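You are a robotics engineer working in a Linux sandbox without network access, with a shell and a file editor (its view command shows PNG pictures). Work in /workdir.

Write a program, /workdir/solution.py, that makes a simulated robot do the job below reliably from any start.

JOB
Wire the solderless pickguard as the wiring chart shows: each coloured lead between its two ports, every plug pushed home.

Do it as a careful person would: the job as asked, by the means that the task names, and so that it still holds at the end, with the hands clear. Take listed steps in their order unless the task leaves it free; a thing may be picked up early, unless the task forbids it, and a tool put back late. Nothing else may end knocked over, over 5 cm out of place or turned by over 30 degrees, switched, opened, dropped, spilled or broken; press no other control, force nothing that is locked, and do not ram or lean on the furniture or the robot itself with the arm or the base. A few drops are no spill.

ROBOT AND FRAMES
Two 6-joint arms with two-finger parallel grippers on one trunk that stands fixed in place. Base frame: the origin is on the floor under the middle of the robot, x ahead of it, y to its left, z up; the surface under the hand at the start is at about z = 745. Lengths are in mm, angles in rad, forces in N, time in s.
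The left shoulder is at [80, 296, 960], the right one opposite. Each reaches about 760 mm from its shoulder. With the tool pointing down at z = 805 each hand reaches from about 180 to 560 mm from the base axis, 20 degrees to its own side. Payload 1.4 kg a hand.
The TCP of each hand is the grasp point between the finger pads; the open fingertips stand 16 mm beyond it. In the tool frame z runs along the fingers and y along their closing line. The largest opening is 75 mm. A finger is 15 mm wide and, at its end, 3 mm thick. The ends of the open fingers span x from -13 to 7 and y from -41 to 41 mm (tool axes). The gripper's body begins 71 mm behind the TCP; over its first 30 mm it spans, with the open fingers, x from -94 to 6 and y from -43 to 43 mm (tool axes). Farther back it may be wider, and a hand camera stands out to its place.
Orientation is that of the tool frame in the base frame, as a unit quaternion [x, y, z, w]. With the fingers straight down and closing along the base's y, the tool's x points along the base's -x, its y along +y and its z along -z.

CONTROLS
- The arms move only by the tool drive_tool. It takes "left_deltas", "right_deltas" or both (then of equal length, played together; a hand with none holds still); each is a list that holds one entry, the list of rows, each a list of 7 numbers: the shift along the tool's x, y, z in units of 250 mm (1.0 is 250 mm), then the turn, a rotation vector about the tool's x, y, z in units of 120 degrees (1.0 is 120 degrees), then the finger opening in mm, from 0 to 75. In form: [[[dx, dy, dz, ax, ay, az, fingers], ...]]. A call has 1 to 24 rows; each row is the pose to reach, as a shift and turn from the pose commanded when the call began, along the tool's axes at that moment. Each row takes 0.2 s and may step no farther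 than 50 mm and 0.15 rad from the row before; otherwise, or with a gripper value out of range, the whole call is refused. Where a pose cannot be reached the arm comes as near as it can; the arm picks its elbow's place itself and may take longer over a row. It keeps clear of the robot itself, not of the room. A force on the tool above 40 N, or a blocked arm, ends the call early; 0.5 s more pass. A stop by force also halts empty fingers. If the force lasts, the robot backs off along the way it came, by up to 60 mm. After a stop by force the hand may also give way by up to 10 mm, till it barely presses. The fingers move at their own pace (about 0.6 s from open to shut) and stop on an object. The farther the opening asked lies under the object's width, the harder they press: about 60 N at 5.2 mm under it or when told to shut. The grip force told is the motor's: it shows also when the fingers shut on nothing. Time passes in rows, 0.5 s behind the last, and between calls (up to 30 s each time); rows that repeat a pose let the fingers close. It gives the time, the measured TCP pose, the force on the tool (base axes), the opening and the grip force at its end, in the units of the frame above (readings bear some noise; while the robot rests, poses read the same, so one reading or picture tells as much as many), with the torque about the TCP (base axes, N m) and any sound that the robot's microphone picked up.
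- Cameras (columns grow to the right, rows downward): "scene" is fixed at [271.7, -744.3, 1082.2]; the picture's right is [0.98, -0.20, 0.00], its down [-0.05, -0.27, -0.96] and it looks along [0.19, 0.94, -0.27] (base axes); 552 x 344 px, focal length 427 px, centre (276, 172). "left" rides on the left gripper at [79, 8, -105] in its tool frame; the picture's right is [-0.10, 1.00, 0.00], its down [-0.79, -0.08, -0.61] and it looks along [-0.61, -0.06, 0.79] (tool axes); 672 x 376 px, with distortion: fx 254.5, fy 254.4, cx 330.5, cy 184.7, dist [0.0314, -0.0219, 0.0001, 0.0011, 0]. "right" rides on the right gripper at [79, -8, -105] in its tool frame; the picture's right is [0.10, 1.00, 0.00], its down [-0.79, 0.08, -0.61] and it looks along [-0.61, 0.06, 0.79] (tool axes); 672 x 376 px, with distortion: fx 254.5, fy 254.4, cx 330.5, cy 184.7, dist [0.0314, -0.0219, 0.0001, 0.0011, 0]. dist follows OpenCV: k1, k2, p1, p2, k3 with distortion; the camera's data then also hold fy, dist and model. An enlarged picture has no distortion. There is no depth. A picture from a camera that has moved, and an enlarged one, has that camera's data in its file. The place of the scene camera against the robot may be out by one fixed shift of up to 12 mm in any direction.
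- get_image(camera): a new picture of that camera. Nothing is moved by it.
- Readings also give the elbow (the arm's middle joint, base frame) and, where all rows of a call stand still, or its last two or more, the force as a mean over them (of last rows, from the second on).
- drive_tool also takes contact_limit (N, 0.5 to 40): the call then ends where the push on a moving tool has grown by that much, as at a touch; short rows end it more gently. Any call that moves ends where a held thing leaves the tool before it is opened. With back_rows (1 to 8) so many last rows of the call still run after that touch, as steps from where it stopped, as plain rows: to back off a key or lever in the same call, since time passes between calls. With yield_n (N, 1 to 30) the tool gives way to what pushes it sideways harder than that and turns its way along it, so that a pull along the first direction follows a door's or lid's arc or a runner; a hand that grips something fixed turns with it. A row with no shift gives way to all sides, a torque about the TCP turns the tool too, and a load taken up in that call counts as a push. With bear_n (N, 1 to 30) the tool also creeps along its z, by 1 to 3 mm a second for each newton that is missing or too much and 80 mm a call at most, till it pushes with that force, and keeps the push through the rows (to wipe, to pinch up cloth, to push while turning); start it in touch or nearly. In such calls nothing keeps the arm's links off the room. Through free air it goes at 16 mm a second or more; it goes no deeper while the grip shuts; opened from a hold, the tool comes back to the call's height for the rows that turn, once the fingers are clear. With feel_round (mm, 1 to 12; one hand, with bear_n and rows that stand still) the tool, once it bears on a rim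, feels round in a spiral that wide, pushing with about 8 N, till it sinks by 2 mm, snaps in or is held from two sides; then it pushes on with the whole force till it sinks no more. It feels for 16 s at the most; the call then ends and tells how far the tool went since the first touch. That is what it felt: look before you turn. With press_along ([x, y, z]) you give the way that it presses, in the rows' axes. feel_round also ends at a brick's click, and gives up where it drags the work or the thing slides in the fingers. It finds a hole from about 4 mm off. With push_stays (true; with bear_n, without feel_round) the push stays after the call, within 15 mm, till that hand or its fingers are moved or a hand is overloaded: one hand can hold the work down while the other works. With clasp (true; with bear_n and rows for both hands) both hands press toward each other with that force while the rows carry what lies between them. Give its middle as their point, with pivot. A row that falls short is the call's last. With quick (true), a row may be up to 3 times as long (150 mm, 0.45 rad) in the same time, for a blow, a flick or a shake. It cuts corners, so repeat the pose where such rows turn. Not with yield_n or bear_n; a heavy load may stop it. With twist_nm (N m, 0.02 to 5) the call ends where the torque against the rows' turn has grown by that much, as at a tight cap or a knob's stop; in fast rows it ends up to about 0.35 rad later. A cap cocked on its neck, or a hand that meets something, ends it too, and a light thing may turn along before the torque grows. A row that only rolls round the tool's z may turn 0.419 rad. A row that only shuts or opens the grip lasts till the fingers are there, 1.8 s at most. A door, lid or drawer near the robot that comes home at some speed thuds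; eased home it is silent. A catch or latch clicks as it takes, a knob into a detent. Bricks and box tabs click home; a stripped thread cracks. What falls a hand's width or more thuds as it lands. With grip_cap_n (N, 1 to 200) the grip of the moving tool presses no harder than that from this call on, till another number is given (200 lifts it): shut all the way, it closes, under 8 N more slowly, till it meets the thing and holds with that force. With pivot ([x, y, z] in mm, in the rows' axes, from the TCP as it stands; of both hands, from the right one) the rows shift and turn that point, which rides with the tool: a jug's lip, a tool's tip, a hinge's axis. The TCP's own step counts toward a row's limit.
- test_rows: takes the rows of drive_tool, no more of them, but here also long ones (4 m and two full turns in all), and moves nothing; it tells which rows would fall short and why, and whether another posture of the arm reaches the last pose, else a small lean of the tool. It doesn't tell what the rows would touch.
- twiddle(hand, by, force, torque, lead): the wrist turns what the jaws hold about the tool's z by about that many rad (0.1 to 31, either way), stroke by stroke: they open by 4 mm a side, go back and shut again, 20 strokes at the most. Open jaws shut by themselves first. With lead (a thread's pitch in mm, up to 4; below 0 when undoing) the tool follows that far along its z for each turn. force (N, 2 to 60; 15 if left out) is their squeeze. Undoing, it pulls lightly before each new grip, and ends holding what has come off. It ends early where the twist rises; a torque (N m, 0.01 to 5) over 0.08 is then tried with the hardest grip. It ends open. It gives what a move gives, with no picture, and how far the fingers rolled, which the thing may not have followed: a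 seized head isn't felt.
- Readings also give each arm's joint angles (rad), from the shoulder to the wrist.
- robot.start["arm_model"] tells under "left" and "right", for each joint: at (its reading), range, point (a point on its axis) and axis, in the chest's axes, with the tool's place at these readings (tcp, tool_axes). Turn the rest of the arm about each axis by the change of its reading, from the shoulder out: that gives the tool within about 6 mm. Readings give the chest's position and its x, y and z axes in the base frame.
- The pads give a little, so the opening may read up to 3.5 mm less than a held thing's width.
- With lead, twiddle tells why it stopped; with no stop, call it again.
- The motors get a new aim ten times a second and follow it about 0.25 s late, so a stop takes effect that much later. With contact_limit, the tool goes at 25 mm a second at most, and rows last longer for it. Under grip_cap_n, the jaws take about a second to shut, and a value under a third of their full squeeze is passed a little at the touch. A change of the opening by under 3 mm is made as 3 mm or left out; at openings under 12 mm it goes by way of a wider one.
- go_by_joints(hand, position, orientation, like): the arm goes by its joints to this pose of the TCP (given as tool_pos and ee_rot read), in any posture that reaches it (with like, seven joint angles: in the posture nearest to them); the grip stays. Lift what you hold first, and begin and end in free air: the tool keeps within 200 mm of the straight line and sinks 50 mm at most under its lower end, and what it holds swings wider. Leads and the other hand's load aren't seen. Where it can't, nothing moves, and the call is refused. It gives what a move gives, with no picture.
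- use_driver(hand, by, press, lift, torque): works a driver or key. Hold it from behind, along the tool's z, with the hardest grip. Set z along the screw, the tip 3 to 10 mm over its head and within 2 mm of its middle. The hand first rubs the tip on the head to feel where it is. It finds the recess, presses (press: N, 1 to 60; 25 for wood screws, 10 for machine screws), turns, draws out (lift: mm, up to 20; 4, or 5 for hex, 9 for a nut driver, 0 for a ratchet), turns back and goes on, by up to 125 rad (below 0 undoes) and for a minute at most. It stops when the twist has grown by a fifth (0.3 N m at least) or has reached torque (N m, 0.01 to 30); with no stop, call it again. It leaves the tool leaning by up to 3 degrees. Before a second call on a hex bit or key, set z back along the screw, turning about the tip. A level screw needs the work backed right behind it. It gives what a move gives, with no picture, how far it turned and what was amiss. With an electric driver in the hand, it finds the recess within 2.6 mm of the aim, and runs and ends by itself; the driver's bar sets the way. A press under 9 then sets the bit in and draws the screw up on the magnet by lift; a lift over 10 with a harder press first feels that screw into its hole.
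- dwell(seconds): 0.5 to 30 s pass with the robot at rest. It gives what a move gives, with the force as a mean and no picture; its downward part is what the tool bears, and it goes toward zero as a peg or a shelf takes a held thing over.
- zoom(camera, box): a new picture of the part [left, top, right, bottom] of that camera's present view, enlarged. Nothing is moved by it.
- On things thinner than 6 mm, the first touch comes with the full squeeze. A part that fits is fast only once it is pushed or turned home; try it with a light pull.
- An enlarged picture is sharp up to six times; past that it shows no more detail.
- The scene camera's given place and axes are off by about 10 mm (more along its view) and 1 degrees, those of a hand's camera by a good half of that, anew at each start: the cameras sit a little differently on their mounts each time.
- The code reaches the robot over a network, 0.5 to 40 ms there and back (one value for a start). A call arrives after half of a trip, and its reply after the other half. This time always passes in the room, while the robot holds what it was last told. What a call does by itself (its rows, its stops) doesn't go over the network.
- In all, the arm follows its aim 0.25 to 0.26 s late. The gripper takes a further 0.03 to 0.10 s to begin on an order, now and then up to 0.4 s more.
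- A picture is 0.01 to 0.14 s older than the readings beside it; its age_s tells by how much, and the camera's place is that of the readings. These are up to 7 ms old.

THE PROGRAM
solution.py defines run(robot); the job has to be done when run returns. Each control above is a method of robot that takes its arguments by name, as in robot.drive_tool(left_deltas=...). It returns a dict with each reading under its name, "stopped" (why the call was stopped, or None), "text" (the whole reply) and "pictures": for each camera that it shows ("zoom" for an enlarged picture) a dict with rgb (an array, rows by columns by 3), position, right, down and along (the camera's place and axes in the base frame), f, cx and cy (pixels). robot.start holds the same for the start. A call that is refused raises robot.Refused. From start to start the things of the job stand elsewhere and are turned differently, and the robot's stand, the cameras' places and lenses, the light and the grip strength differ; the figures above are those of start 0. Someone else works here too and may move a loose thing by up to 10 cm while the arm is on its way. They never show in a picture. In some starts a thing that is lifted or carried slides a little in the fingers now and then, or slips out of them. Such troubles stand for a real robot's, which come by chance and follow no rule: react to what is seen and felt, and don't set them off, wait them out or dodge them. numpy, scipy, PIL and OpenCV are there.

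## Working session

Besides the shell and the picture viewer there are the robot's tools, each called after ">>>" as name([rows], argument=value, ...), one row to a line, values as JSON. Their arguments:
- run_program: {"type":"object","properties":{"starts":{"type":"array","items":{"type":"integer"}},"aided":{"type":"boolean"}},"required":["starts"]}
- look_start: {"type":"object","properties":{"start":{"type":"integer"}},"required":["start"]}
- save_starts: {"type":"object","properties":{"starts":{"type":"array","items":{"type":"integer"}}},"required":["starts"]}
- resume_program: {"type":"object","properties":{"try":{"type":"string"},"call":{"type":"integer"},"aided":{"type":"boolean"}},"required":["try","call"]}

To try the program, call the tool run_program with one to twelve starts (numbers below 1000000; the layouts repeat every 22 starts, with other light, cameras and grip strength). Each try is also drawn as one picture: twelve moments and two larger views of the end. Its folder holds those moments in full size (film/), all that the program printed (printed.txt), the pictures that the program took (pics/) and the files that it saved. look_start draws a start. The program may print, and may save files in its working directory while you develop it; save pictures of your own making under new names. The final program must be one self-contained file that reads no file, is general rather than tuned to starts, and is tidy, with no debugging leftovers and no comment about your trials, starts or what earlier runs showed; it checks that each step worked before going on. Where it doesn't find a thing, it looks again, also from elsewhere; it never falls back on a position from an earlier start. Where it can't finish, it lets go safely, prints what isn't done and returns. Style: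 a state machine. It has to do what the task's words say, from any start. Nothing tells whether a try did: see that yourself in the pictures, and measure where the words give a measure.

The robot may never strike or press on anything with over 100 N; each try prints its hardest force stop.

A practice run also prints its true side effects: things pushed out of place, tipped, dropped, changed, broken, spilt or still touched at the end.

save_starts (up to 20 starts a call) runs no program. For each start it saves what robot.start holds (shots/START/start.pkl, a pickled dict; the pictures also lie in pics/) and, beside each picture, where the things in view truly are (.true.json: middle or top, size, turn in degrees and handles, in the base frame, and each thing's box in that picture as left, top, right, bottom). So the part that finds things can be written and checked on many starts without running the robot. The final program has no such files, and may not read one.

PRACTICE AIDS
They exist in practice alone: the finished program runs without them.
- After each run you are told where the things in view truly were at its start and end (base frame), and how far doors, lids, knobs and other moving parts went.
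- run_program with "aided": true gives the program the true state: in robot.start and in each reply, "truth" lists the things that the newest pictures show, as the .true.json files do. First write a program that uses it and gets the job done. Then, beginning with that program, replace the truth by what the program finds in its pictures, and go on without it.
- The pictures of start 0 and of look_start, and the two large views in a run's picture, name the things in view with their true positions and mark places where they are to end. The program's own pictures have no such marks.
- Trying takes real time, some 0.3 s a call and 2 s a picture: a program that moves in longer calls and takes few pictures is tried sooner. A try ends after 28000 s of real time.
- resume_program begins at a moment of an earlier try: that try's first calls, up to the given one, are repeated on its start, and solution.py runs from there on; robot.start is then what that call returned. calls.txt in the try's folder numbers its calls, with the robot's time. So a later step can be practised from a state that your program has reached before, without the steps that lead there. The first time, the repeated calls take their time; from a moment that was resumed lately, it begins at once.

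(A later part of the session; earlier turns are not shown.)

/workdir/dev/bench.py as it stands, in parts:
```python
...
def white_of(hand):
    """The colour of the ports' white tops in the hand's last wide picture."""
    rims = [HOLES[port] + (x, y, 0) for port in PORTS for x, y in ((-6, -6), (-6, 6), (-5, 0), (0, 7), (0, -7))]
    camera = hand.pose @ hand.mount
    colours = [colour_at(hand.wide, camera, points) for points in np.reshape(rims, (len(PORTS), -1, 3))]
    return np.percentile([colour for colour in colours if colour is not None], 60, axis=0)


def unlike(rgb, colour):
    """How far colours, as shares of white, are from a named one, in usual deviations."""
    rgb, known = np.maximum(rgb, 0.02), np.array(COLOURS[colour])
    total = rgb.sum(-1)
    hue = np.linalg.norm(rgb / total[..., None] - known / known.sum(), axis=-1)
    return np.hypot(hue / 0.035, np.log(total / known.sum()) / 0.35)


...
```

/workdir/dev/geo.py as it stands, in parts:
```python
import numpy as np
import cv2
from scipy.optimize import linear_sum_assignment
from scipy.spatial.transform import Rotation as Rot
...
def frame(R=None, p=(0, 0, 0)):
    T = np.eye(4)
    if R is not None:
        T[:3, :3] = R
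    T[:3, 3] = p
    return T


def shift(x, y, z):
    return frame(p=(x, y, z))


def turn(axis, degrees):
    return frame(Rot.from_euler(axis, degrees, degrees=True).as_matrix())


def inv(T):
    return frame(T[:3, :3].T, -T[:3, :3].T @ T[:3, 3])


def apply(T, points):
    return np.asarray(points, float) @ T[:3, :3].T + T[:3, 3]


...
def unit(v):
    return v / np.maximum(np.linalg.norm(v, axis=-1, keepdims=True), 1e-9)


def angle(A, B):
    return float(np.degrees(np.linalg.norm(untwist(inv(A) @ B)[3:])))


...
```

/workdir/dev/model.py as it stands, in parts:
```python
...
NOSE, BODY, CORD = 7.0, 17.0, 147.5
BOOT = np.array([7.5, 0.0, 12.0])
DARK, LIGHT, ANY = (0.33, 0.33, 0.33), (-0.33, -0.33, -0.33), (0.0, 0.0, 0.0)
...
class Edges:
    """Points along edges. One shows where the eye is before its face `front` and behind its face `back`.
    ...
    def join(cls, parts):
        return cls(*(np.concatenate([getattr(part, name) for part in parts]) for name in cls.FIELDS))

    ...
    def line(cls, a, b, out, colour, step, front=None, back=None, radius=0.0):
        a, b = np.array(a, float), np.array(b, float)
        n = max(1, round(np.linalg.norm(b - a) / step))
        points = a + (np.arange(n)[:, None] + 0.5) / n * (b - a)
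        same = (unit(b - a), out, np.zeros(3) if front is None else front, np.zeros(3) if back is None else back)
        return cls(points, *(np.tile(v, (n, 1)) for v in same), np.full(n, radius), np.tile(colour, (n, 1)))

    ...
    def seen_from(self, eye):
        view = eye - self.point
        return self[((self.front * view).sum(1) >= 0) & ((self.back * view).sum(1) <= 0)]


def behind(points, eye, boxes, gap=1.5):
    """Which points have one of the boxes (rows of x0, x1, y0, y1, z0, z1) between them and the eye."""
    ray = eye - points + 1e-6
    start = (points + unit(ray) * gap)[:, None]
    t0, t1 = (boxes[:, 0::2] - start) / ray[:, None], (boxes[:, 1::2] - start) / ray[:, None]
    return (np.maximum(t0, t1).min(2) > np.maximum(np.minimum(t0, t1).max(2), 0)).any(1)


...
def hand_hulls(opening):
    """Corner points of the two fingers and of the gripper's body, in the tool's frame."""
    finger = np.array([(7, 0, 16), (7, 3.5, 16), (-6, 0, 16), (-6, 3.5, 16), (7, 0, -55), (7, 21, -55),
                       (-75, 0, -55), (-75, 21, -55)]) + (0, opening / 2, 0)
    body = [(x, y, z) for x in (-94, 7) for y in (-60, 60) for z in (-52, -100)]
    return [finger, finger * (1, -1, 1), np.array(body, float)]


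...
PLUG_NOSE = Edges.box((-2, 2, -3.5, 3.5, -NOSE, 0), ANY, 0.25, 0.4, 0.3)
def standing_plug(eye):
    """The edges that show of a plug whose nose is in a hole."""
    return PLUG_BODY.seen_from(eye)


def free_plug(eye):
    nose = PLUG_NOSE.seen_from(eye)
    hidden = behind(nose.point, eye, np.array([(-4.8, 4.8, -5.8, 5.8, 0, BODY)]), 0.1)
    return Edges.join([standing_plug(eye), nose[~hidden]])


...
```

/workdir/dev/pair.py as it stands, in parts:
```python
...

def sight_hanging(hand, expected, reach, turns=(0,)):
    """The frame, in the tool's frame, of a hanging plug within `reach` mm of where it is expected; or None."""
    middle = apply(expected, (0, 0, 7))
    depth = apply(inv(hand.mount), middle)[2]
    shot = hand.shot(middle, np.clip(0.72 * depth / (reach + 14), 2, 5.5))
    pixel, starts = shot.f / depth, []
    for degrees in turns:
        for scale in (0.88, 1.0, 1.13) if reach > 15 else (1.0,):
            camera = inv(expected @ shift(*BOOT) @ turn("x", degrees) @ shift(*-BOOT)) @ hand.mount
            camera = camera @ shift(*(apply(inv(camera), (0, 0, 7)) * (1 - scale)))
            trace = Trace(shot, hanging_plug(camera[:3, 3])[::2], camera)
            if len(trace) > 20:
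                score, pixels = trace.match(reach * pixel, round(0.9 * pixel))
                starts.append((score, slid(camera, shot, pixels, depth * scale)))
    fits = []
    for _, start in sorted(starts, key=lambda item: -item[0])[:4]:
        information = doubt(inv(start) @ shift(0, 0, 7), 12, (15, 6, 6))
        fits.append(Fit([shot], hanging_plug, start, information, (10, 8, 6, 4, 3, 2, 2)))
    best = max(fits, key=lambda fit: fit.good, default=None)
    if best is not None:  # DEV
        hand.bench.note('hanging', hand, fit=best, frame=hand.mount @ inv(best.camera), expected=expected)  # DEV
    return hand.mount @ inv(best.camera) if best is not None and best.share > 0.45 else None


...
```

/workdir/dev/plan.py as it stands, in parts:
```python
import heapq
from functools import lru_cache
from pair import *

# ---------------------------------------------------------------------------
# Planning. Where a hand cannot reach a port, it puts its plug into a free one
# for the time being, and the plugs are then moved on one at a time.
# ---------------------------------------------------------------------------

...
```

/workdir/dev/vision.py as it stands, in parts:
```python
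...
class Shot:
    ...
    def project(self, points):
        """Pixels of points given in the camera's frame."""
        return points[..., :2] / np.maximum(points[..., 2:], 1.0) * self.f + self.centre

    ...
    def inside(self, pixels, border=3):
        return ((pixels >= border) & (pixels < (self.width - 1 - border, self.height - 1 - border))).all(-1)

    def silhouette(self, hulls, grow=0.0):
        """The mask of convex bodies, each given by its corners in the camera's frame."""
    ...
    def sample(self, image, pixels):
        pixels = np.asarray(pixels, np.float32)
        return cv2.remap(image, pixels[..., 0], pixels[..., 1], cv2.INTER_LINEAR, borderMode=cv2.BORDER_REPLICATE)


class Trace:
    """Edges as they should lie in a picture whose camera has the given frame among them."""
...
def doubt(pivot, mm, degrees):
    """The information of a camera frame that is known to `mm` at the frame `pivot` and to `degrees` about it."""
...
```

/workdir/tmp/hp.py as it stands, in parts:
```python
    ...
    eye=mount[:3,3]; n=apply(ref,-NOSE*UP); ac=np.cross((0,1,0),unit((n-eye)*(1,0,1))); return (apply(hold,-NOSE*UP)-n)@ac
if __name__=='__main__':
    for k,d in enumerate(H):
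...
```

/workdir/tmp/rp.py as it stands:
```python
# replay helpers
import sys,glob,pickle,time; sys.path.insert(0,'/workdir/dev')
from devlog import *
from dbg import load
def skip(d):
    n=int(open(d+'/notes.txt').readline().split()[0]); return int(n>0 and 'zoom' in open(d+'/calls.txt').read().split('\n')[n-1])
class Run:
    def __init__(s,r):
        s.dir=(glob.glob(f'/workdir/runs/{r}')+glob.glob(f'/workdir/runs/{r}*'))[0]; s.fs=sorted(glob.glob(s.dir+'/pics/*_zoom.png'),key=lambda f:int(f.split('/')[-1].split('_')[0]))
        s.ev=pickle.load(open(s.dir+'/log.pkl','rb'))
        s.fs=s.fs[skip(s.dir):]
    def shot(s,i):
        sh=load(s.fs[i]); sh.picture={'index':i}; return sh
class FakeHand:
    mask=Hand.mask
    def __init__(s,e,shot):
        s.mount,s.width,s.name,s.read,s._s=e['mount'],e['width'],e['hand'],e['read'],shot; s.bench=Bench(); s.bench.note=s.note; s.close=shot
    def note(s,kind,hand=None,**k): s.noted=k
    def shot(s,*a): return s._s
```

>>> resume_program(try="024_start13", call=52, aided=true)

```text
start 13: the program ran to its end; ended at 77 s after 21 calls; force stops 0; side effects: lm white lead a is still touched; picture: runs/026_start13/film.png
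truly, at the start (base frame, mm): white lead middle [370.0, 326.0, 759.0]; white plug middle [290.0, 326.0, 758.0], turned 0.0 degrees; white plug middle [450.0, 326.0, 758.0], turned 180.0 degrees; yellow lead middle [370.0, 250.0, 759.0]; yellow plug middle [290.0, 250.0, 758.0], turned 0.0 degrees; yellow plug middle [450.0, 250.0, 758.0], turned 180.0 degrees; red lead middle [370.0, 364.0, 759.0]; red plug middle [290.0, 364.0, 758.0], turned 0.0 degrees; red plug middle [450.0, 364.0, 758.0], turned 180.0 degrees; blue lead middle [370.0, 288.0, 759.0]; blue plug middle [290.0, 288.0, 758.0], turned 0.0 degrees; blue plug middle [450.0, 288.0, 758.0], turned 180.0 degrees; green lead middle [370.0, -236.0, 759.0]; green plug middle [290.0, -236.0, 758.0], turned 0.0 degrees; green plug middle [450.0, -236.0, 758.0], turned 180.0 degrees; orange lead middle [370.0, -160.0, 759.0]
truly, at the end (base frame, mm): white lead middle [412.0, 193.0, 828.0]; white plug middle [391.0, 243.0, 851.0], turned 2.0 degrees; white plug middle [390.0, 135.0, 802.0], turned 1.0 degrees; yellow lead middle [370.0, 250.0, 759.0]; yellow plug middle [290.0, 250.0, 758.0], turned 0.0 degrees; yellow plug middle [450.0, 250.0, 758.0], turned 180.0 degrees; red lead middle [370.0, 364.0, 759.0]; red plug middle [290.0, 364.0, 758.0], turned 0.0 degrees; red plug middle [450.0, 364.0, 758.0], turned 180.0 degrees; blue lead middle [370.0, 288.0, 759.0]; blue plug middle [290.0, 288.0, 758.0], turned 0.0 degrees; blue plug middle [450.0, 288.0, 758.0], turned 180.0 degrees; green lead middle [370.0, -236.0, 759.0]; green plug middle [290.0, -236.0, 758.0], turned 0.0 degrees; green plug middle [450.0, -236.0, 758.0], turned 180.0 degrees; orange lead middle [370.0, -160.0, 759.0]
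[('white plug', [391.0, 243.0, 851.0], 32, [838.0, 865.0]), ('white plug', [390.0, 135.0, 803.0], 1, [791.0, 815.0])]
0 [387.9, 135.9, 821.7] [2.0, 2.4, 3.4] [] [('white plug', [391.0, 243.0, 851.0], 32, [838.0, 865.0]), ('white plug', [390.0, 135.0, 803.0], 1, [791.0, 815.0])]
1 [387.7, 135.4, 820.2] [1.9, 2.6, 4.6] [] [('white plug', [391.0, 243.0, 851.0], 32, [838.0, 865.0]), ('white plug', [390.0, 135.0, 802.0], 1, [790.0, 814.0])]
2 [387.8, 135.3, 819.2] [-0.1, 2.7, 9.3] [] [('white plug', [391.0, 243.0, 851.0], 32, [838.0, 865.0]), ('white plug', [390.0, 135.0, 801.0], 1, [789.0, 813.0])]
3 [387.5, 135.3, 818.5] [-0.4, 1.4, 10.4] [] [('white plug', [391.0, 243.0, 851.0], 32, [838.0, 865.0]), ('white plug', [390.0, 135.0, 801.0], 1, [789.0, 813.0])]
4 [387.5, 135.2, 817.6] [-1.2, -1.0, 12.2] [] [('white plug', [391.0, 243.0, 851.0], 32, [838.0, 865.0]), ('white plug', [390.0, 135.0, 801.0], 1, [789.0, 813.0])]
5 [387.5, 135.0, 816.8] [-0.9, 0.1, 15.9] [] [('white plug', [390.0, 243.0, 851.0], 32, [838.0, 865.0]), ('white plug', [390.0, 135.0, 801.0], 1, [789.0, 813.0])]
6 [387.4, 134.8, 816.4] [-3.8, -0.7, 18.7] [] [('white plug', [390.0, 243.0, 851.0], 32, [838.0, 865.0]), ('white plug', [390.0, 135.0, 801.0], 1, [789.0, 813.0])]
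7 [387.6, 134.8, 815.4] [-3.7, -1.5, 21.5] [] [('white plug', [390.0, 243.0, 851.0], 32, [838.0, 865.0]), ('white plug', [390.0, 135.0, 801.0], 1, [789.0, 813.0])]
7 [388.1, 135.7, 821.5] [-1.7, -2.9, 0.2] [] [('white plug', [391.0, 243.0, 851.0], 32, [838.0, 864.0]), ('white plug', [390.0, 135.0, 802.0], 2, [790.0, 814.0])]
[('white plug', [391.0, 243.0, 851.0], 32, [838.0, 864.0]), ('white plug', [390.0, 135.0, 802.0], 2, [790.0, 814.0])]
```

```bash
mkdir -p /workdir/old/v4 && cp /workdir/dev/*.py /workdir/old/v4/; cd /workdir/dev; cat > plugs.py <<'EOF'
from bench import *

# ---------------------------------------------------------------------------
# Seeing plugs: in a hole, between the pads, and free
# ---------------------------------------------------------------------------

MIDDLE = np.array([0.0, 0.0, 8.0])


def facing_frame(point):
    """A frame at a point given in the camera's frame, with its z along the line of sight."""
    sight = unit(point)
    right = unit(np.cross((0, 1, 0), sight))
    return frame(np.c_[right, np.cross(sight, right), sight], point)


def likeness(rgb, colour):
    """From 1 for colours (as shares of white) that are like a named one, down to 0."""
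    return 1 / (1 + (unlike(rgb, colour) / 3.5) ** 4)


def plug_marks(eye):
    """Points that show the plug's colour from a place, and points that show its black nose."""
    body = np.vstack([np.mgrid[-3:4:6, -4:5:8, 2:16:6.5].reshape(3, -1).T, BOOT + np.outer((0, 3, 6), (1, 0, 0))])
    nose = np.mgrid[0:1, -2:3:2, -6:-1:2].reshape(3, -1).T
    return body, nose[~behind(nose, eye, np.array([(-5.8, 5.8, -6.8, 6.8, -0.8, BODY)]), 0)]


@lru_cache(None)
def plug_looks():
    """A free plug in many attitudes, seen along z: its turn, and for each of its features a map, a place and a weight."""
    looks = []
    for k in range(150):
        view = Rot.from_euler("YZ", (np.arccos(1 - (k + 0.5) / 75), 2.39996 * k)).as_matrix()
        eye = MIDDLE - 150 * view[2]
        edges, (body, nose) = loose_plug(eye), plug_marks(eye)
        edges = edges[np.linspace(0, len(edges) - 1, 48).astype(int)]
        points = np.vstack([edges.point + unit(edges.out) * edges.round[:, None], body, nose]) - MIDDLE
        weights = np.r_[np.full(48, 1 / 48), np.full(len(body), 0.5 / len(body)), np.full(len(nose), 0.02)]
        for roll in range(0, 360, 15):
            R = turn("z", roll)[:3, :3] @ view
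            along = edges.along @ R.T
            maps = np.round(np.arctan2(along[:, 1], along[:, 0]) / np.pi * 8).astype(int) % 8
            looks.append((R, np.r_[maps, [8] * len(body), [9] * len(nose)], (points @ R.T)[:, :2], weights.astype(np.float32)))
    return looks


def feature_maps(shot, white, colour, plane, half):
    """For each square mm of a plane before the camera: edges in eight directions, the plug's colour, and blackness."""
    grid = np.mgrid[-half:half + 1, -half:half + 1, 0:1].reshape(3, 2 * half + 1, -1).T
    pixels = shot.project(apply(plane, grid))
    rgb = shot.sample(cv2.GaussianBlur(shot.smooth, (0, 0), 0.45 * shot.f / plane[2, 3]), pixels)
    gx, gy = (cv2.Sobel(np.log(rgb + 12), -1, *d, ksize=1) for d in ((1, 0), (0, 1)))
    change = np.array([np.linalg.norm(gy * np.cos(a) - gx * np.sin(a), axis=2) for a in np.arange(8) * np.pi / 8])
    change = np.maximum(0, change - np.roll(change, 4, 0))
    edges = [cv2.GaussianBlur(cv2.dilate(c / (c + 0.2), np.ones((2, 2))), (0, 0), 0.6) for c in change]
    maps = np.array([*edges, likeness(rgb / white, colour), 2 / (1 + (rgb.sum(2) / white.sum() / 0.25) ** 4) - 1], np.float32)
    return maps * (shot.inside(pixels) & (shot.sample(shot.covered, pixels) == 0))


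def search_plug(shot, white, colour, point, reach):
    """Frames that a plug may have in the camera's frame, within `reach` mm of the line of sight to a point."""
    plane, found = facing_frame(point), []
    maps = feature_maps(shot, white, colour, plane, reach + 28)
    windows = np.lib.stride_tricks.sliding_window_view(maps, (2 * reach + 1,) * 2, (1, 2))
    for R, kinds, places, weights in plug_looks():
        for scale in (0.88, 1.0, 1.14):
            x, y = np.round(places.T * scale).astype(int) + 28
            score = np.tensordot(weights, windows[kinds, y, x], 1)
            row, column = np.unravel_index(score.argmax(), score.shape)
            middle = apply(plane, (column - reach, row - reach, 0)) / scale
            found.append((score.max(), frame(plane[:3, :3] @ R, middle) @ shift(*-MIDDLE)))
    chosen = []
    for _, plug in sorted(found, key=lambda item: -item[0])[:400]:
        if all(angle(plug, other) > 25 or np.linalg.norm((plug - other)[:2, 3]) > 8 for other in chosen):
            chosen.append(plug)
    return chosen[:16]


def fit_loose(shot, white, colour, start):
    """A fit of a free plug from a first guess of its frame, and how well it explains the picture."""
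    information = doubt(start @ shift(*MIDDLE), 12, 10)
    fit = Fit([shot], loose_plug, inv(start), information, (10, 8, 6, 4, 3, 2, 2))
    body, nose = (shot.sample(shot.smooth, shot.project(apply(inv(fit.camera), points))[None])[0] / white if len(points) else np.zeros((0, 3))
                  for points in plug_marks(fit.camera[:3, 3]))
    fit.parts = fit.share, likeness(body, colour).mean(), (2 / (1 + (nose.mean(1) / 0.25) ** 4) - 1).sum()
    return fit
EOF
python - <<'EOF'
import re
s=open('model.py').read()
s=s[:s.index('def free_plug')]+'''def loose_plug(eye):
    """The edges that show of a free plug with the first piece of its cord."""
    side = unit(np.cross((1, 0, 0), eye - BOOT))
    cord = [Edges.line(BOOT + (a, 0, 0), BOOT + (b, 0, 0), s * side, ANY, 0.5, radius=radius)
            for s in (-1, 1) for a, b, radius in ((-2, 0, 1.75), (2, 9, 1.1))]
    edges = Edges.join([PLUG_NOSE.seen_from(eye), *cord])
    hidden = behind(edges.point + unit(edges.out) * edges.round[:, None], eye, np.array([(-4.8, 4.8, -5.8, 5.8, 0, BODY)]), 0.1)
    return Edges.join([standing_plug(eye), edges[~hidden]])


def free_plug(eye):
    nose = PLUG_NOSE.seen_from(eye)
    hidden = behind(nose.point, eye, np.array([(-4.8, 4.8, -5.8, 5.8, 0, BODY)]), 0.1)
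    return Edges.join([standing_plug(eye), nose[~hidden]])


def held_plug(eye):
    """The edges that show of a plug between the pads."""
    edges = free_plug(eye)
    return edges[(np.abs(edges.point[:, 1]) < 4.3) | (edges.point[:, 2] < 2)]
'''
open('model.py','w').write(s)
s=open('geo.py').read()
s=s.replace("import numpy as np\nimport cv2\n","import heapq\nfrom collections import Counter\nfrom enum import Enum\nfrom functools import lru_cache\n\nimport cv2\nimport numpy as np\n")
open('geo.py','w').write(s)
EOF
cd ../tmp; cat > lp.py <<'EOF'
from rp import *
from plugs import *
def whites(R):
    out={}
    for e in R.ev:
        if e['kind']=='fix' and e['hand'] not in out:
            class F: pass
            h=F(); h.wide=R.shot(e['pics'][0]); h.pose=e['camera']@inv(e['mount']); h.mount=e['mount']
            h.wide.covered=h.wide.silhouette([apply(inv(e['mount']),x) for x in hand_hulls(e['width'])],2); out[e['hand']]=white_of(h)
    return out
def draw(s,fit,txt):
    im=s.rgb[:,:,::-1].copy(); t=Trace(s,loose_plug(fit.camera[:3,3]),fit.camera); c=s.project(apply(inv(fit.camera),MIDDLE)); k=300/(44*s.f/apply(inv(fit.camera),MIDDLE)[2])
    M=np.array([[k,0,150-k*c[0]],[0,k,150-k*c[1]]]); im=cv2.warpAffine(im,M,(300,300),flags=cv2.INTER_CUBIC); im=(255*(im/255.)**.7).astype(np.uint8)
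    for p in t.pixels[::2]: cv2.circle(im,tuple(((p-c)*k+150).round().astype(int)),1,(255,0,255),-1)
    cv2.putText(im,txt,(3,14),0,.42,(0,255,255),1); return im
def cases(run):
    R=Run(run); W=whites(R); notes=open(R.dir+'/notes.txt').read().split('\n')
    states=[(int(l.split()[0]),l.split()[3],l.split()[4]) for l in notes if '=====' in l]; seen=set()
    for e in R.ev:
        if e['kind']=='hanging' and e['pics']:
            st=[s for s in states if s[0]<e['n']][-1]
            if st in seen: continue
            seen.add(st); s=R.shot(e['pics'][0]); s.covered=s.silhouette([apply(inv(e['mount']),x) for x in hand_hulls(e['width'])],3)
            yield e,s,W[e['hand']],st[2]
if __name__=='__main__':
    t=time.time(); plug_looks(); print('looks',time.time()-t); ims=[]
    for st in sys.argv[1:]:
        for e,s,w,col in cases('024_start'+st):
            t=time.time(); ex=inv(e['mount'])@e['expected']; C=search_plug(s,w,col,apply(ex,MIDDLE),34); t1=time.time()-t
            F=[fit_loose(s,w,col,c) for c in C]; sc=lambda f:f.parts[0]+.5*f.parts[1]+.02*f.parts[2]
            o=np.argsort([-sc(f) for f in F]); b=F[o[0]]; alt=next((F[k] for k in o if angle(F[k].camera,b.camera)>30),b)
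            print(st,e['pics'],col,'old %.2f'%e['share'],'rank',o[0],np.round(b.parts,2),'alt',np.round(alt.parts,2),'margin %.2f'%(sc(b)-sc(alt)),'vs old %.0f deg'%angle(b.camera,e['camera']),np.round((inv(b.camera)-inv(e['camera']))[:3,3],1),'vs exp %.0f'%angle(inv(b.camera),ex),'%.1f/%.1fs'%(t1,time.time()-t))
            ims.append(draw(s,b,f"{st}:{e['pics'][0]} {np.round(b.parts,2)}"))
    while len(ims)%6: ims.append(ims[0]*0)
    cv2.imwrite('m.png',np.vstack([np.hstack(ims[k:k+6]) for k in range(0,min(24,len(ims)),6)]))
EOF
nproc; python lp.py 6 19
```

```text
2
looks 0.17399048805236816Traceback (most recent call last):
  File "/workdir/tmp/lp.py", line 29, in <module>
    t=time.time(); ex=inv(e['mount'])@e['expected']; C=search_plug(s,w,col,apply(ex,MIDDLE),34); t1=time.time()-t
                                                       ~~~~~~~~~~~^^^^^^^^^^^^^^^^^^^^^^^^^^^^^
  File "/workdir/dev/plugs.py", line 69, in search_plug
    score = np.tensordot(weights, windows[kinds, y, x], 1)
                                  ~~~~~~~^^^^^^^^^^^^^
IndexError: arrays used as indices must be of integer (or boolean) type
```

View /workdir/tmp/m.png

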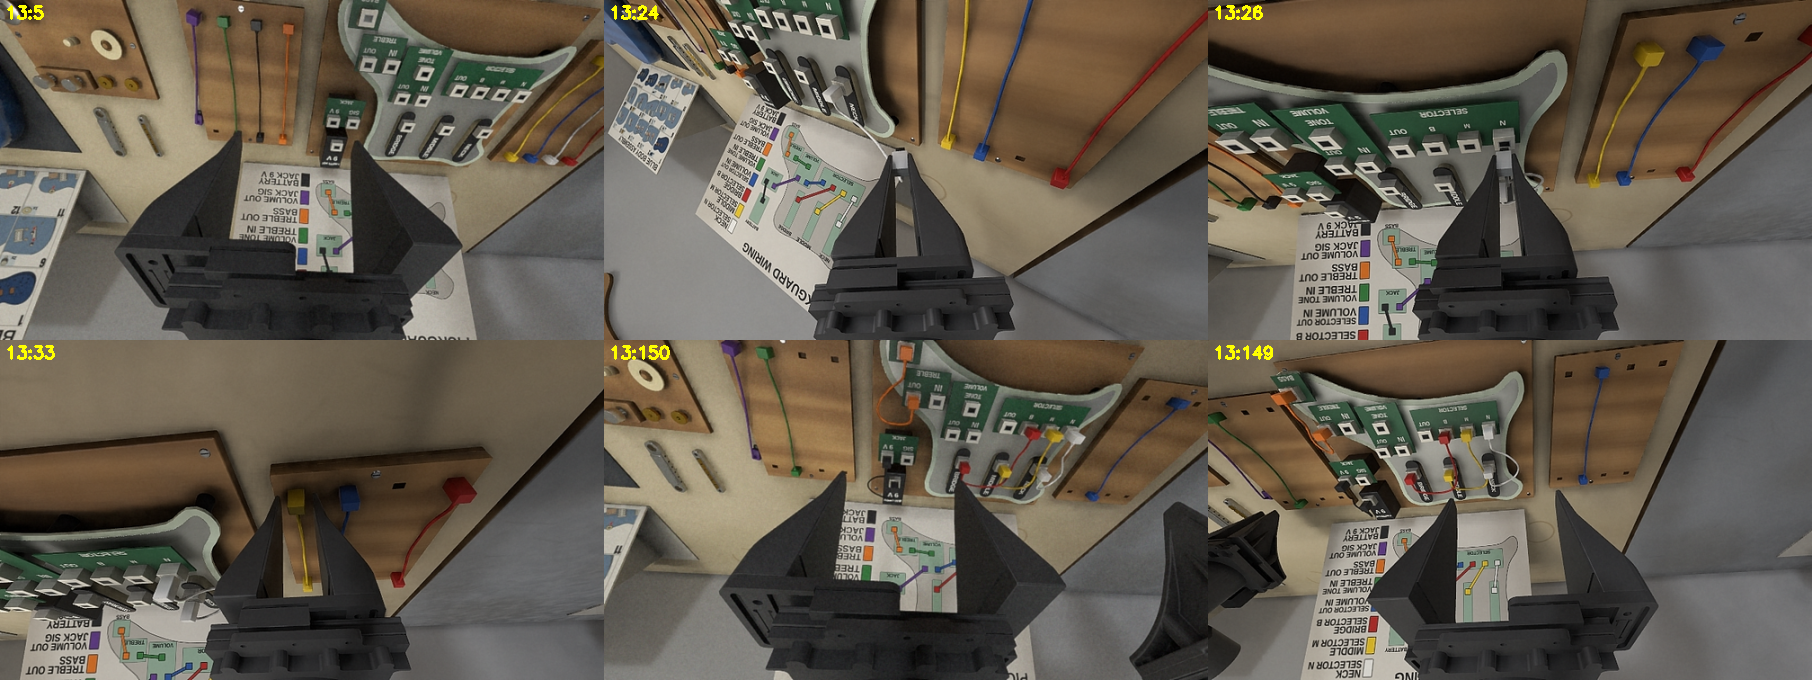

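```bash
cd /workdir/tmp; sed -i 's/np.r_\[maps, \[8\] \* len(body), \[9\] \* len(nose)\]/np.array([*maps] + [8] * len(body) + [9] * len(nose))/' ../dev/plugs.py; python lp.py 6 19
```

```text
looks 0.161759614944458
6 [13] white old 0.79 rank 6 [0.76 0.96 0.  ] alt [0.55 0.95 0.  ] margin 0.21 vs old 0 deg [-0.1 -0.3  1.1] vs exp 12 1.5/1.6s
6 [53] yellow old 0.73 rank 0 [0.68 0.92 0.  ] alt [0.63 0.93 0.  ] margin 0.05 vs old 4 deg [-0.1  0.4  3.3] vs exp 15 1.5/1.7s
6 [89] red old 0.28 rank 1 [0.78 0.64 6.34] alt [0.53 0.95 1.5 ] margin 0.20 vs old 118 deg [ 11.6  -2.2 -59.5] vs exp 91 1.4/1.6s
6 [91] red old 0.34 rank 2 [0.68 0.79 7.29] alt [0.54 0.73 2.61] margin 0.27 vs old 100 deg [  2.    3.7 -33. ] vs exp 107 1.4/1.5s
6 [93] red old 0.25 rank 1 [0.86 0.84 5.32] alt [0.58 0.81 8.06] margin 0.24 vs old 65 deg [ -0.2   2.  -19.7] vs exp 83 1.4/1.6s
6 [95] red old 0.35 rank 4 [0.83 0.73 5.58] alt [0.5  0.7  8.48] margin 0.29 vs old 74 deg [  1.1   3.8 -33. ] vs exp 83 1.4/1.6s
6 [97] red old 0.16 rank 4 [0.74 0.71 8.74] alt [0.55 0.84 2.93] margin 0.24 vs old 80 deg [1.4 0.3 2.8] vs exp 94 1.4/1.6s
6 [99] red old 0.29 rank 2 [0.76 0.58 7.28] alt [0.55 0.67 2.79] margin 0.25 vs old 73 deg [  0.4   1.8 -21.4] vs exp 90 1.4/1.6s
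6 [107] black old 0.78 rank 6 [0.56 0.9  3.78] alt [0.62 0.89 0.  ] margin 0.02 vs old 178 deg [ -3.5  13.6 -12.5] vs exp 169 1.5/1.6s
6 [133] orange old 0.77 rank 8 [0.74 0.76 0.  ] alt [0.65 0.86 0.  ] margin 0.03 vs old 180 deg [-2.7 11.3 -9.1] vs exp 173 1.4/1.6s
6 [160] purple old 0.76 rank 8 [0.74 0.96 0.  ] alt [0.6  0.95 0.  ] margin 0.15 vs old 0 deg [-0.   0.  -0.1] vs exp 12 1.5/1.6s
6 [185] green old 0.75 rank 1 [0.72 0.98 0.  ] alt [0.41 0.9  3.12] margin 0.29 vs old 34 deg [-0.5  8.   0.9] vs exp 37 1.5/1.7s
19 [12] white old 0.73 rank 2 [0.8  0.92 0.  ] alt [0.74 0.95 0.  ] margin 0.04 vs old 64 deg [-0.4  8.4  8.4] vs exp 67 1.5/1.6s
19 [50] yellow old 0.81 rank 2 [0.81 0.93 0.  ] alt [0.73 0.97 0.  ] margin 0.06 vs old 0 deg [-0.  -0.1  0.2] vs exp 11 1.5/1.7s
19 [89] red old 0.82 rank 0 [0.83 0.71 0.  ] alt [0.74 0.67 0.  ] margin 0.10 vs old 0 deg [ 0.   0.1 -0.2] vs exp 13 1.6/1.7s
19 [116] black old 0.82 rank 10 [0.57 0.9  2.39] alt [0.61 0.9  0.  ] margin 0.00 vs old 177 deg [ -3.   13.4 -12.6] vs exp 171 1.5/1.6s
19 [144] orange old 0.79 rank 1 [0.8  0.94 0.  ] alt [0.73 0.84 0.  ] margin 0.11 vs old 0 deg [-0.   0.1 -0.4] vs exp 12 1.4/1.6s
19 [170] purple old 0.79 rank 6 [0.71 0.91 0.  ] alt [0.58 0.95 0.  ] margin 0.12 vs old 180 deg [-0.   0.  -0.1] vs exp 178 1.4/1.5s
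19 [195] green old 0.81 rank 12 [0.73 0.91 0.  ] alt [0.6  0.93 0.  ] margin 0.12 vs old 180 deg [-0.  0. -0.] vs exp 179 1.4/1.5s
19 [220] blue old 0.79 rank 1 [0.76 0.91 0.  ] alt [0.7  0.79 0.  ] margin 0.12 vs old 1 deg [ 0.1 -0.   0.1] vs exp 26 1.4/1.6s
```

```bash
cd /workdir/tmp; python - <<'EOF'
s=open('../dev/plugs.py').read()
s=s.replace("sorted(found, key=lambda item: -item[0])[:400]","sorted(found, key=lambda item: -item[0])[:600]").replace("return chosen[:16]","return chosen[:32]")
s=s.replace("(2 / (1 + (nose.mean(1) / 0.25) ** 4) - 1).sum()","-(nose.mean(1) > 0.3).sum()")
s+='''

def best_loose(shot, white, colour, starts):
    sc = lambda f: f.parts[0] + .5 * f.parts[1] + .02 * f.parts[2]
    fits = [fit_loose(shot, white, colour, start) for start in starts]
    for best in sorted(fits, key=sc)[-2:]:
        middle = inv(best.camera) @ shift(0, 0, BODY / 2)
        fits += [fit_loose(shot, white, colour, middle @ turn("z", yaw) @ turn("x", flip) @ shift(0, 0, -BODY / 2))
                 for yaw in (0, 90, 180, 270) for flip in (0, 180)]
    return fits
'''
open('../dev/plugs.py','w').write(s)
s=open('lp.py').read()
s=s.replace("F=[fit_loose(s,w,col,c) for c in C]","F=best_loose(s,w,col,C)")
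open('lp.py','w').write(s)
EOF
python lp.py 6 19 15 5 | cut -c1-170
```

```text
looks 0.16264939308166504
6 [13] white old 0.79 rank 32 [0.79 0.96 0.  ] alt [0.59 0.95 0.  ] margin 0.20 vs old 0 deg [-0.1 -0.1  0.6] vs exp 12 1.9/2.3s
6 [53] yellow old 0.73 rank 0 [0.68 0.92 0.  ] alt [0.63 0.93 0.  ] margin 0.05 vs old 4 deg [-0.1  0.4  3.3] vs exp 15 1.9/2.4s
6 [89] red old 0.28 rank 40 [ 0.76  0.87 -1.  ] alt [ 0.73  0.77 -1.  ] margin 0.08 vs old 119 deg [ 12.5  -4.7 -54.8] vs exp 92 1.6/2.1s
6 [91] red old 0.34 rank 0 [ 0.76  0.78 -3.  ] alt [ 0.74  0.72 -3.  ] margin 0.06 vs old 89 deg [  3.2   2.3 -33.9] vs exp 94 1.6/2.1s
6 [93] red old 0.25 rank 1 [0.86 0.84 0.  ] alt [ 0.74  0.75 -1.  ] margin 0.18 vs old 65 deg [ -0.2   2.  -19.7] vs exp 83 1.7/2.2s
6 [95] red old 0.35 rank 4 [0.83 0.73 0.  ] alt [0.73 0.59 0.  ] margin 0.18 vs old 74 deg [  1.1   3.8 -33. ] vs exp 83 1.7/2.3s
6 [97] red old 0.16 rank 32 [0.88 0.7  0.  ] alt [ 0.75  0.63 -1.  ] margin 0.19 vs old 70 deg [  1.4   3.9 -12.4] vs exp 84 1.7/2.3s
6 [99] red old 0.29 rank 32 [ 0.74  0.74 -1.  ] alt [0.71 0.75 0.  ] margin 0.01 vs old 74 deg [  1.3  -0.5 -17.9] vs exp 91 1.7/2.2s
6 [107] black old 0.78 rank 25 [0.76 0.9  0.  ] alt [0.68 0.93 0.  ] margin 0.07 vs old 0 deg [-0.   0.1 -0.3] vs exp 14 2.0/2.5s
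6 [133] orange old 0.77 rank 36 [0.73 0.94 0.  ] alt [0.74 0.76 0.  ] margin 0.08 vs old 0 deg [-0.   0.1 -0.2] vs exp 12 1.9/2.4s
6 [160] purple old 0.76 rank 40 [0.74 0.96 0.  ] alt [0.6  0.95 0.  ] margin 0.15 vs old 0 deg [-0.1  0.1 -0.3] vs exp 12 2.0/2.5s
6 [185] green old 0.75 rank 32 [0.77 0.97 0.  ] alt [0.72 0.98 0.  ] margin 0.05 vs old 0 deg [-0.  0. -0.] vs exp 10 2.0/2.5s
19 [12] white old 0.73 rank 2 [0.8  0.92 0.  ] alt [0.76 0.95 0.  ] margin 0.03 vs old 64 deg [-0.4  8.4  8.4] vs exp 67 2.0/2.5s
19 [50] yellow old 0.81 rank 2 [0.81 0.93 0.  ] alt [0.73 0.97 0.  ] margin 0.06 vs old 0 deg [-0.  -0.1  0.2] vs exp 11 2.0/2.5s
19 [89] red old 0.82 rank 0 [0.83 0.71 0.  ] alt [0.74 0.67 0.  ] margin 0.10 vs old 0 deg [ 0.   0.1 -0.2] vs exp 13 2.2/2.8s
19 [116] black old 0.82 rank 44 [0.83 0.91 0.  ] alt [0.76 0.94 0.  ] margin 0.05 vs old 0 deg [-0.   0.  -0.1] vs exp 12 2.1/2.6s
19 [144] orange old 0.79 rank 40 [0.8  0.94 0.  ] alt [0.73 0.84 0.  ] margin 0.12 vs old 0 deg [-0.  0. -0.] vs exp 12 1.8/2.2s
19 [170] purple old 0.79 rank 44 [0.79 0.96 0.  ] alt [0.71 0.91 0.  ] margin 0.11 vs old 0 deg [-0.   0.1 -0.4] vs exp 14 1.8/2.3s
19 [195] green old 0.81 rank 44 [0.82 0.97 0.  ] alt [0.73 0.91 0.  ] margin 0.12 vs old 0 deg [-0.   0.1 -0.3] vs exp 13 1.9/2.4s
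19 [220] blue old 0.79 rank 32 [0.76 0.91 0.  ] alt [0.7  0.79 0.  ] margin 0.13 vs old 1 deg [ 0.1 -0.   0. ] vs exp 26 1.8/2.3s
15 [12] black old 0.83 rank 40 [0.49 0.86 0.  ] alt [0.53 0.76 0.  ] margin 0.02 vs old 115 deg [ -1.1   5.1 -16.2] vs exp 117 2.0/2.5s
15 [59] orange old 0.82 rank 36 [0.84 0.91 0.  ] alt [0.72 0.91 0.  ] margin 0.12 vs old 0 deg [-0.   0.  -0.1] vs exp 14 1.9/2.4s
15 [86] purple old 0.88 rank 21 [0.88 0.97 0.  ] alt [0.75 0.91 0.  ] margin 0.16 vs old 0 deg [-0.   0.  -0.1] vs exp 14 1.9/2.4s
15 [115] green old 0.83 rank 40 [0.83 0.96 0.  ] alt [0.69 0.89 0.  ] margin 0.17 vs old 0 deg [-0.1  0.1 -0.3] vs exp 16 1.9/2.4s
15 [139] white old 0.87 rank 3 [0.86 0.98 0.  ] alt [0.72 0.98 0.  ] margin 0.14 vs old 0 deg [-0.  -0.   0.1] vs exp 13 1.8/2.3s
15 [164] yellow old 0.68 rank 2 [0.76 0.89 0.  ] alt [0.67 0.87 0.  ] margin 0.10 vs old 2 deg [0.1 0.5 0.6] vs exp 11 1.9/2.4s
15 [197] red old 0.77 rank 29 [0.81 0.55 0.  ] alt [0.68 0.59 0.  ] margin 0.11 vs old 0 deg [ 0.1  0.1 -0.5] vs exp 10 1.9/2.4s
15 [224] blue old 0.82 rank 40 [0.83 0.92 0.  ] alt [0.75 0.81 0.  ] margin 0.14 vs old 0 deg [ 0.   0.1 -0.2] vs exp 12 1.9/2.4s
5 [12] black old 0.69 rank 40 [0.69 0.86 0.  ] alt [0.61 0.85 0.  ] margin 0.09 vs old 0 deg [-0.   0.1 -0.3] vs exp 12 1.8/2.3s
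5 [64] orange old 0.85 rank 40 [0.84 0.91 0.  ] alt [0.75 0.94 0.  ] margin 0.08 vs old 0 deg [-0.   0.1 -0.2] vs exp 12 1.9/2.4s
5 [107] purple old 0.84 rank 36 [0.83 0.97 0.  ] alt [0.71 0.97 0.  ] margin 0.12 vs old 0 deg [-0.1  0.1 -0.4] vs exp 12 1.9/2.4s
5 [199] green old 0.85 rank 44 [0.88 0.94 0.  ] alt [0.69 0.94 0.  ] margin 0.19 vs old 0 deg [-0.   0.1 -0.4] vs exp 13 1.7/2.2s
5 [248] white old 0.80 rank 36 [0.77 1.   0.  ] alt [0.79 0.95 0.  ] margin 0.01 vs old 37 deg [-8.2 -7.8 69. ] vs exp 41 1.7/2.1s
5 [274] yellow old 0.69 rank 1 [0.76 0.92 0.  ] alt [0.65 0.91 0.  ] margin 0.11 vs old 3 deg [0.1 0.6 0.5] vs exp 8 1.9/2.3s
5 [301] red old 0.77 rank 36 [0.77 0.72 0.  ] alt [0.7  0.65 0.  ] margin 0.11 vs old 0 deg [ 0. -0.  0.] vs exp 9 1.8/2.3s
5 [335] blue old 0.76 rank 1 [0.77 0.92 0.  ] alt [0.68 0.83 0.  ] margin 0.13 vs old 0 deg [ 0.   0.  -0.1] vs exp 9 1.9/2.4s
```

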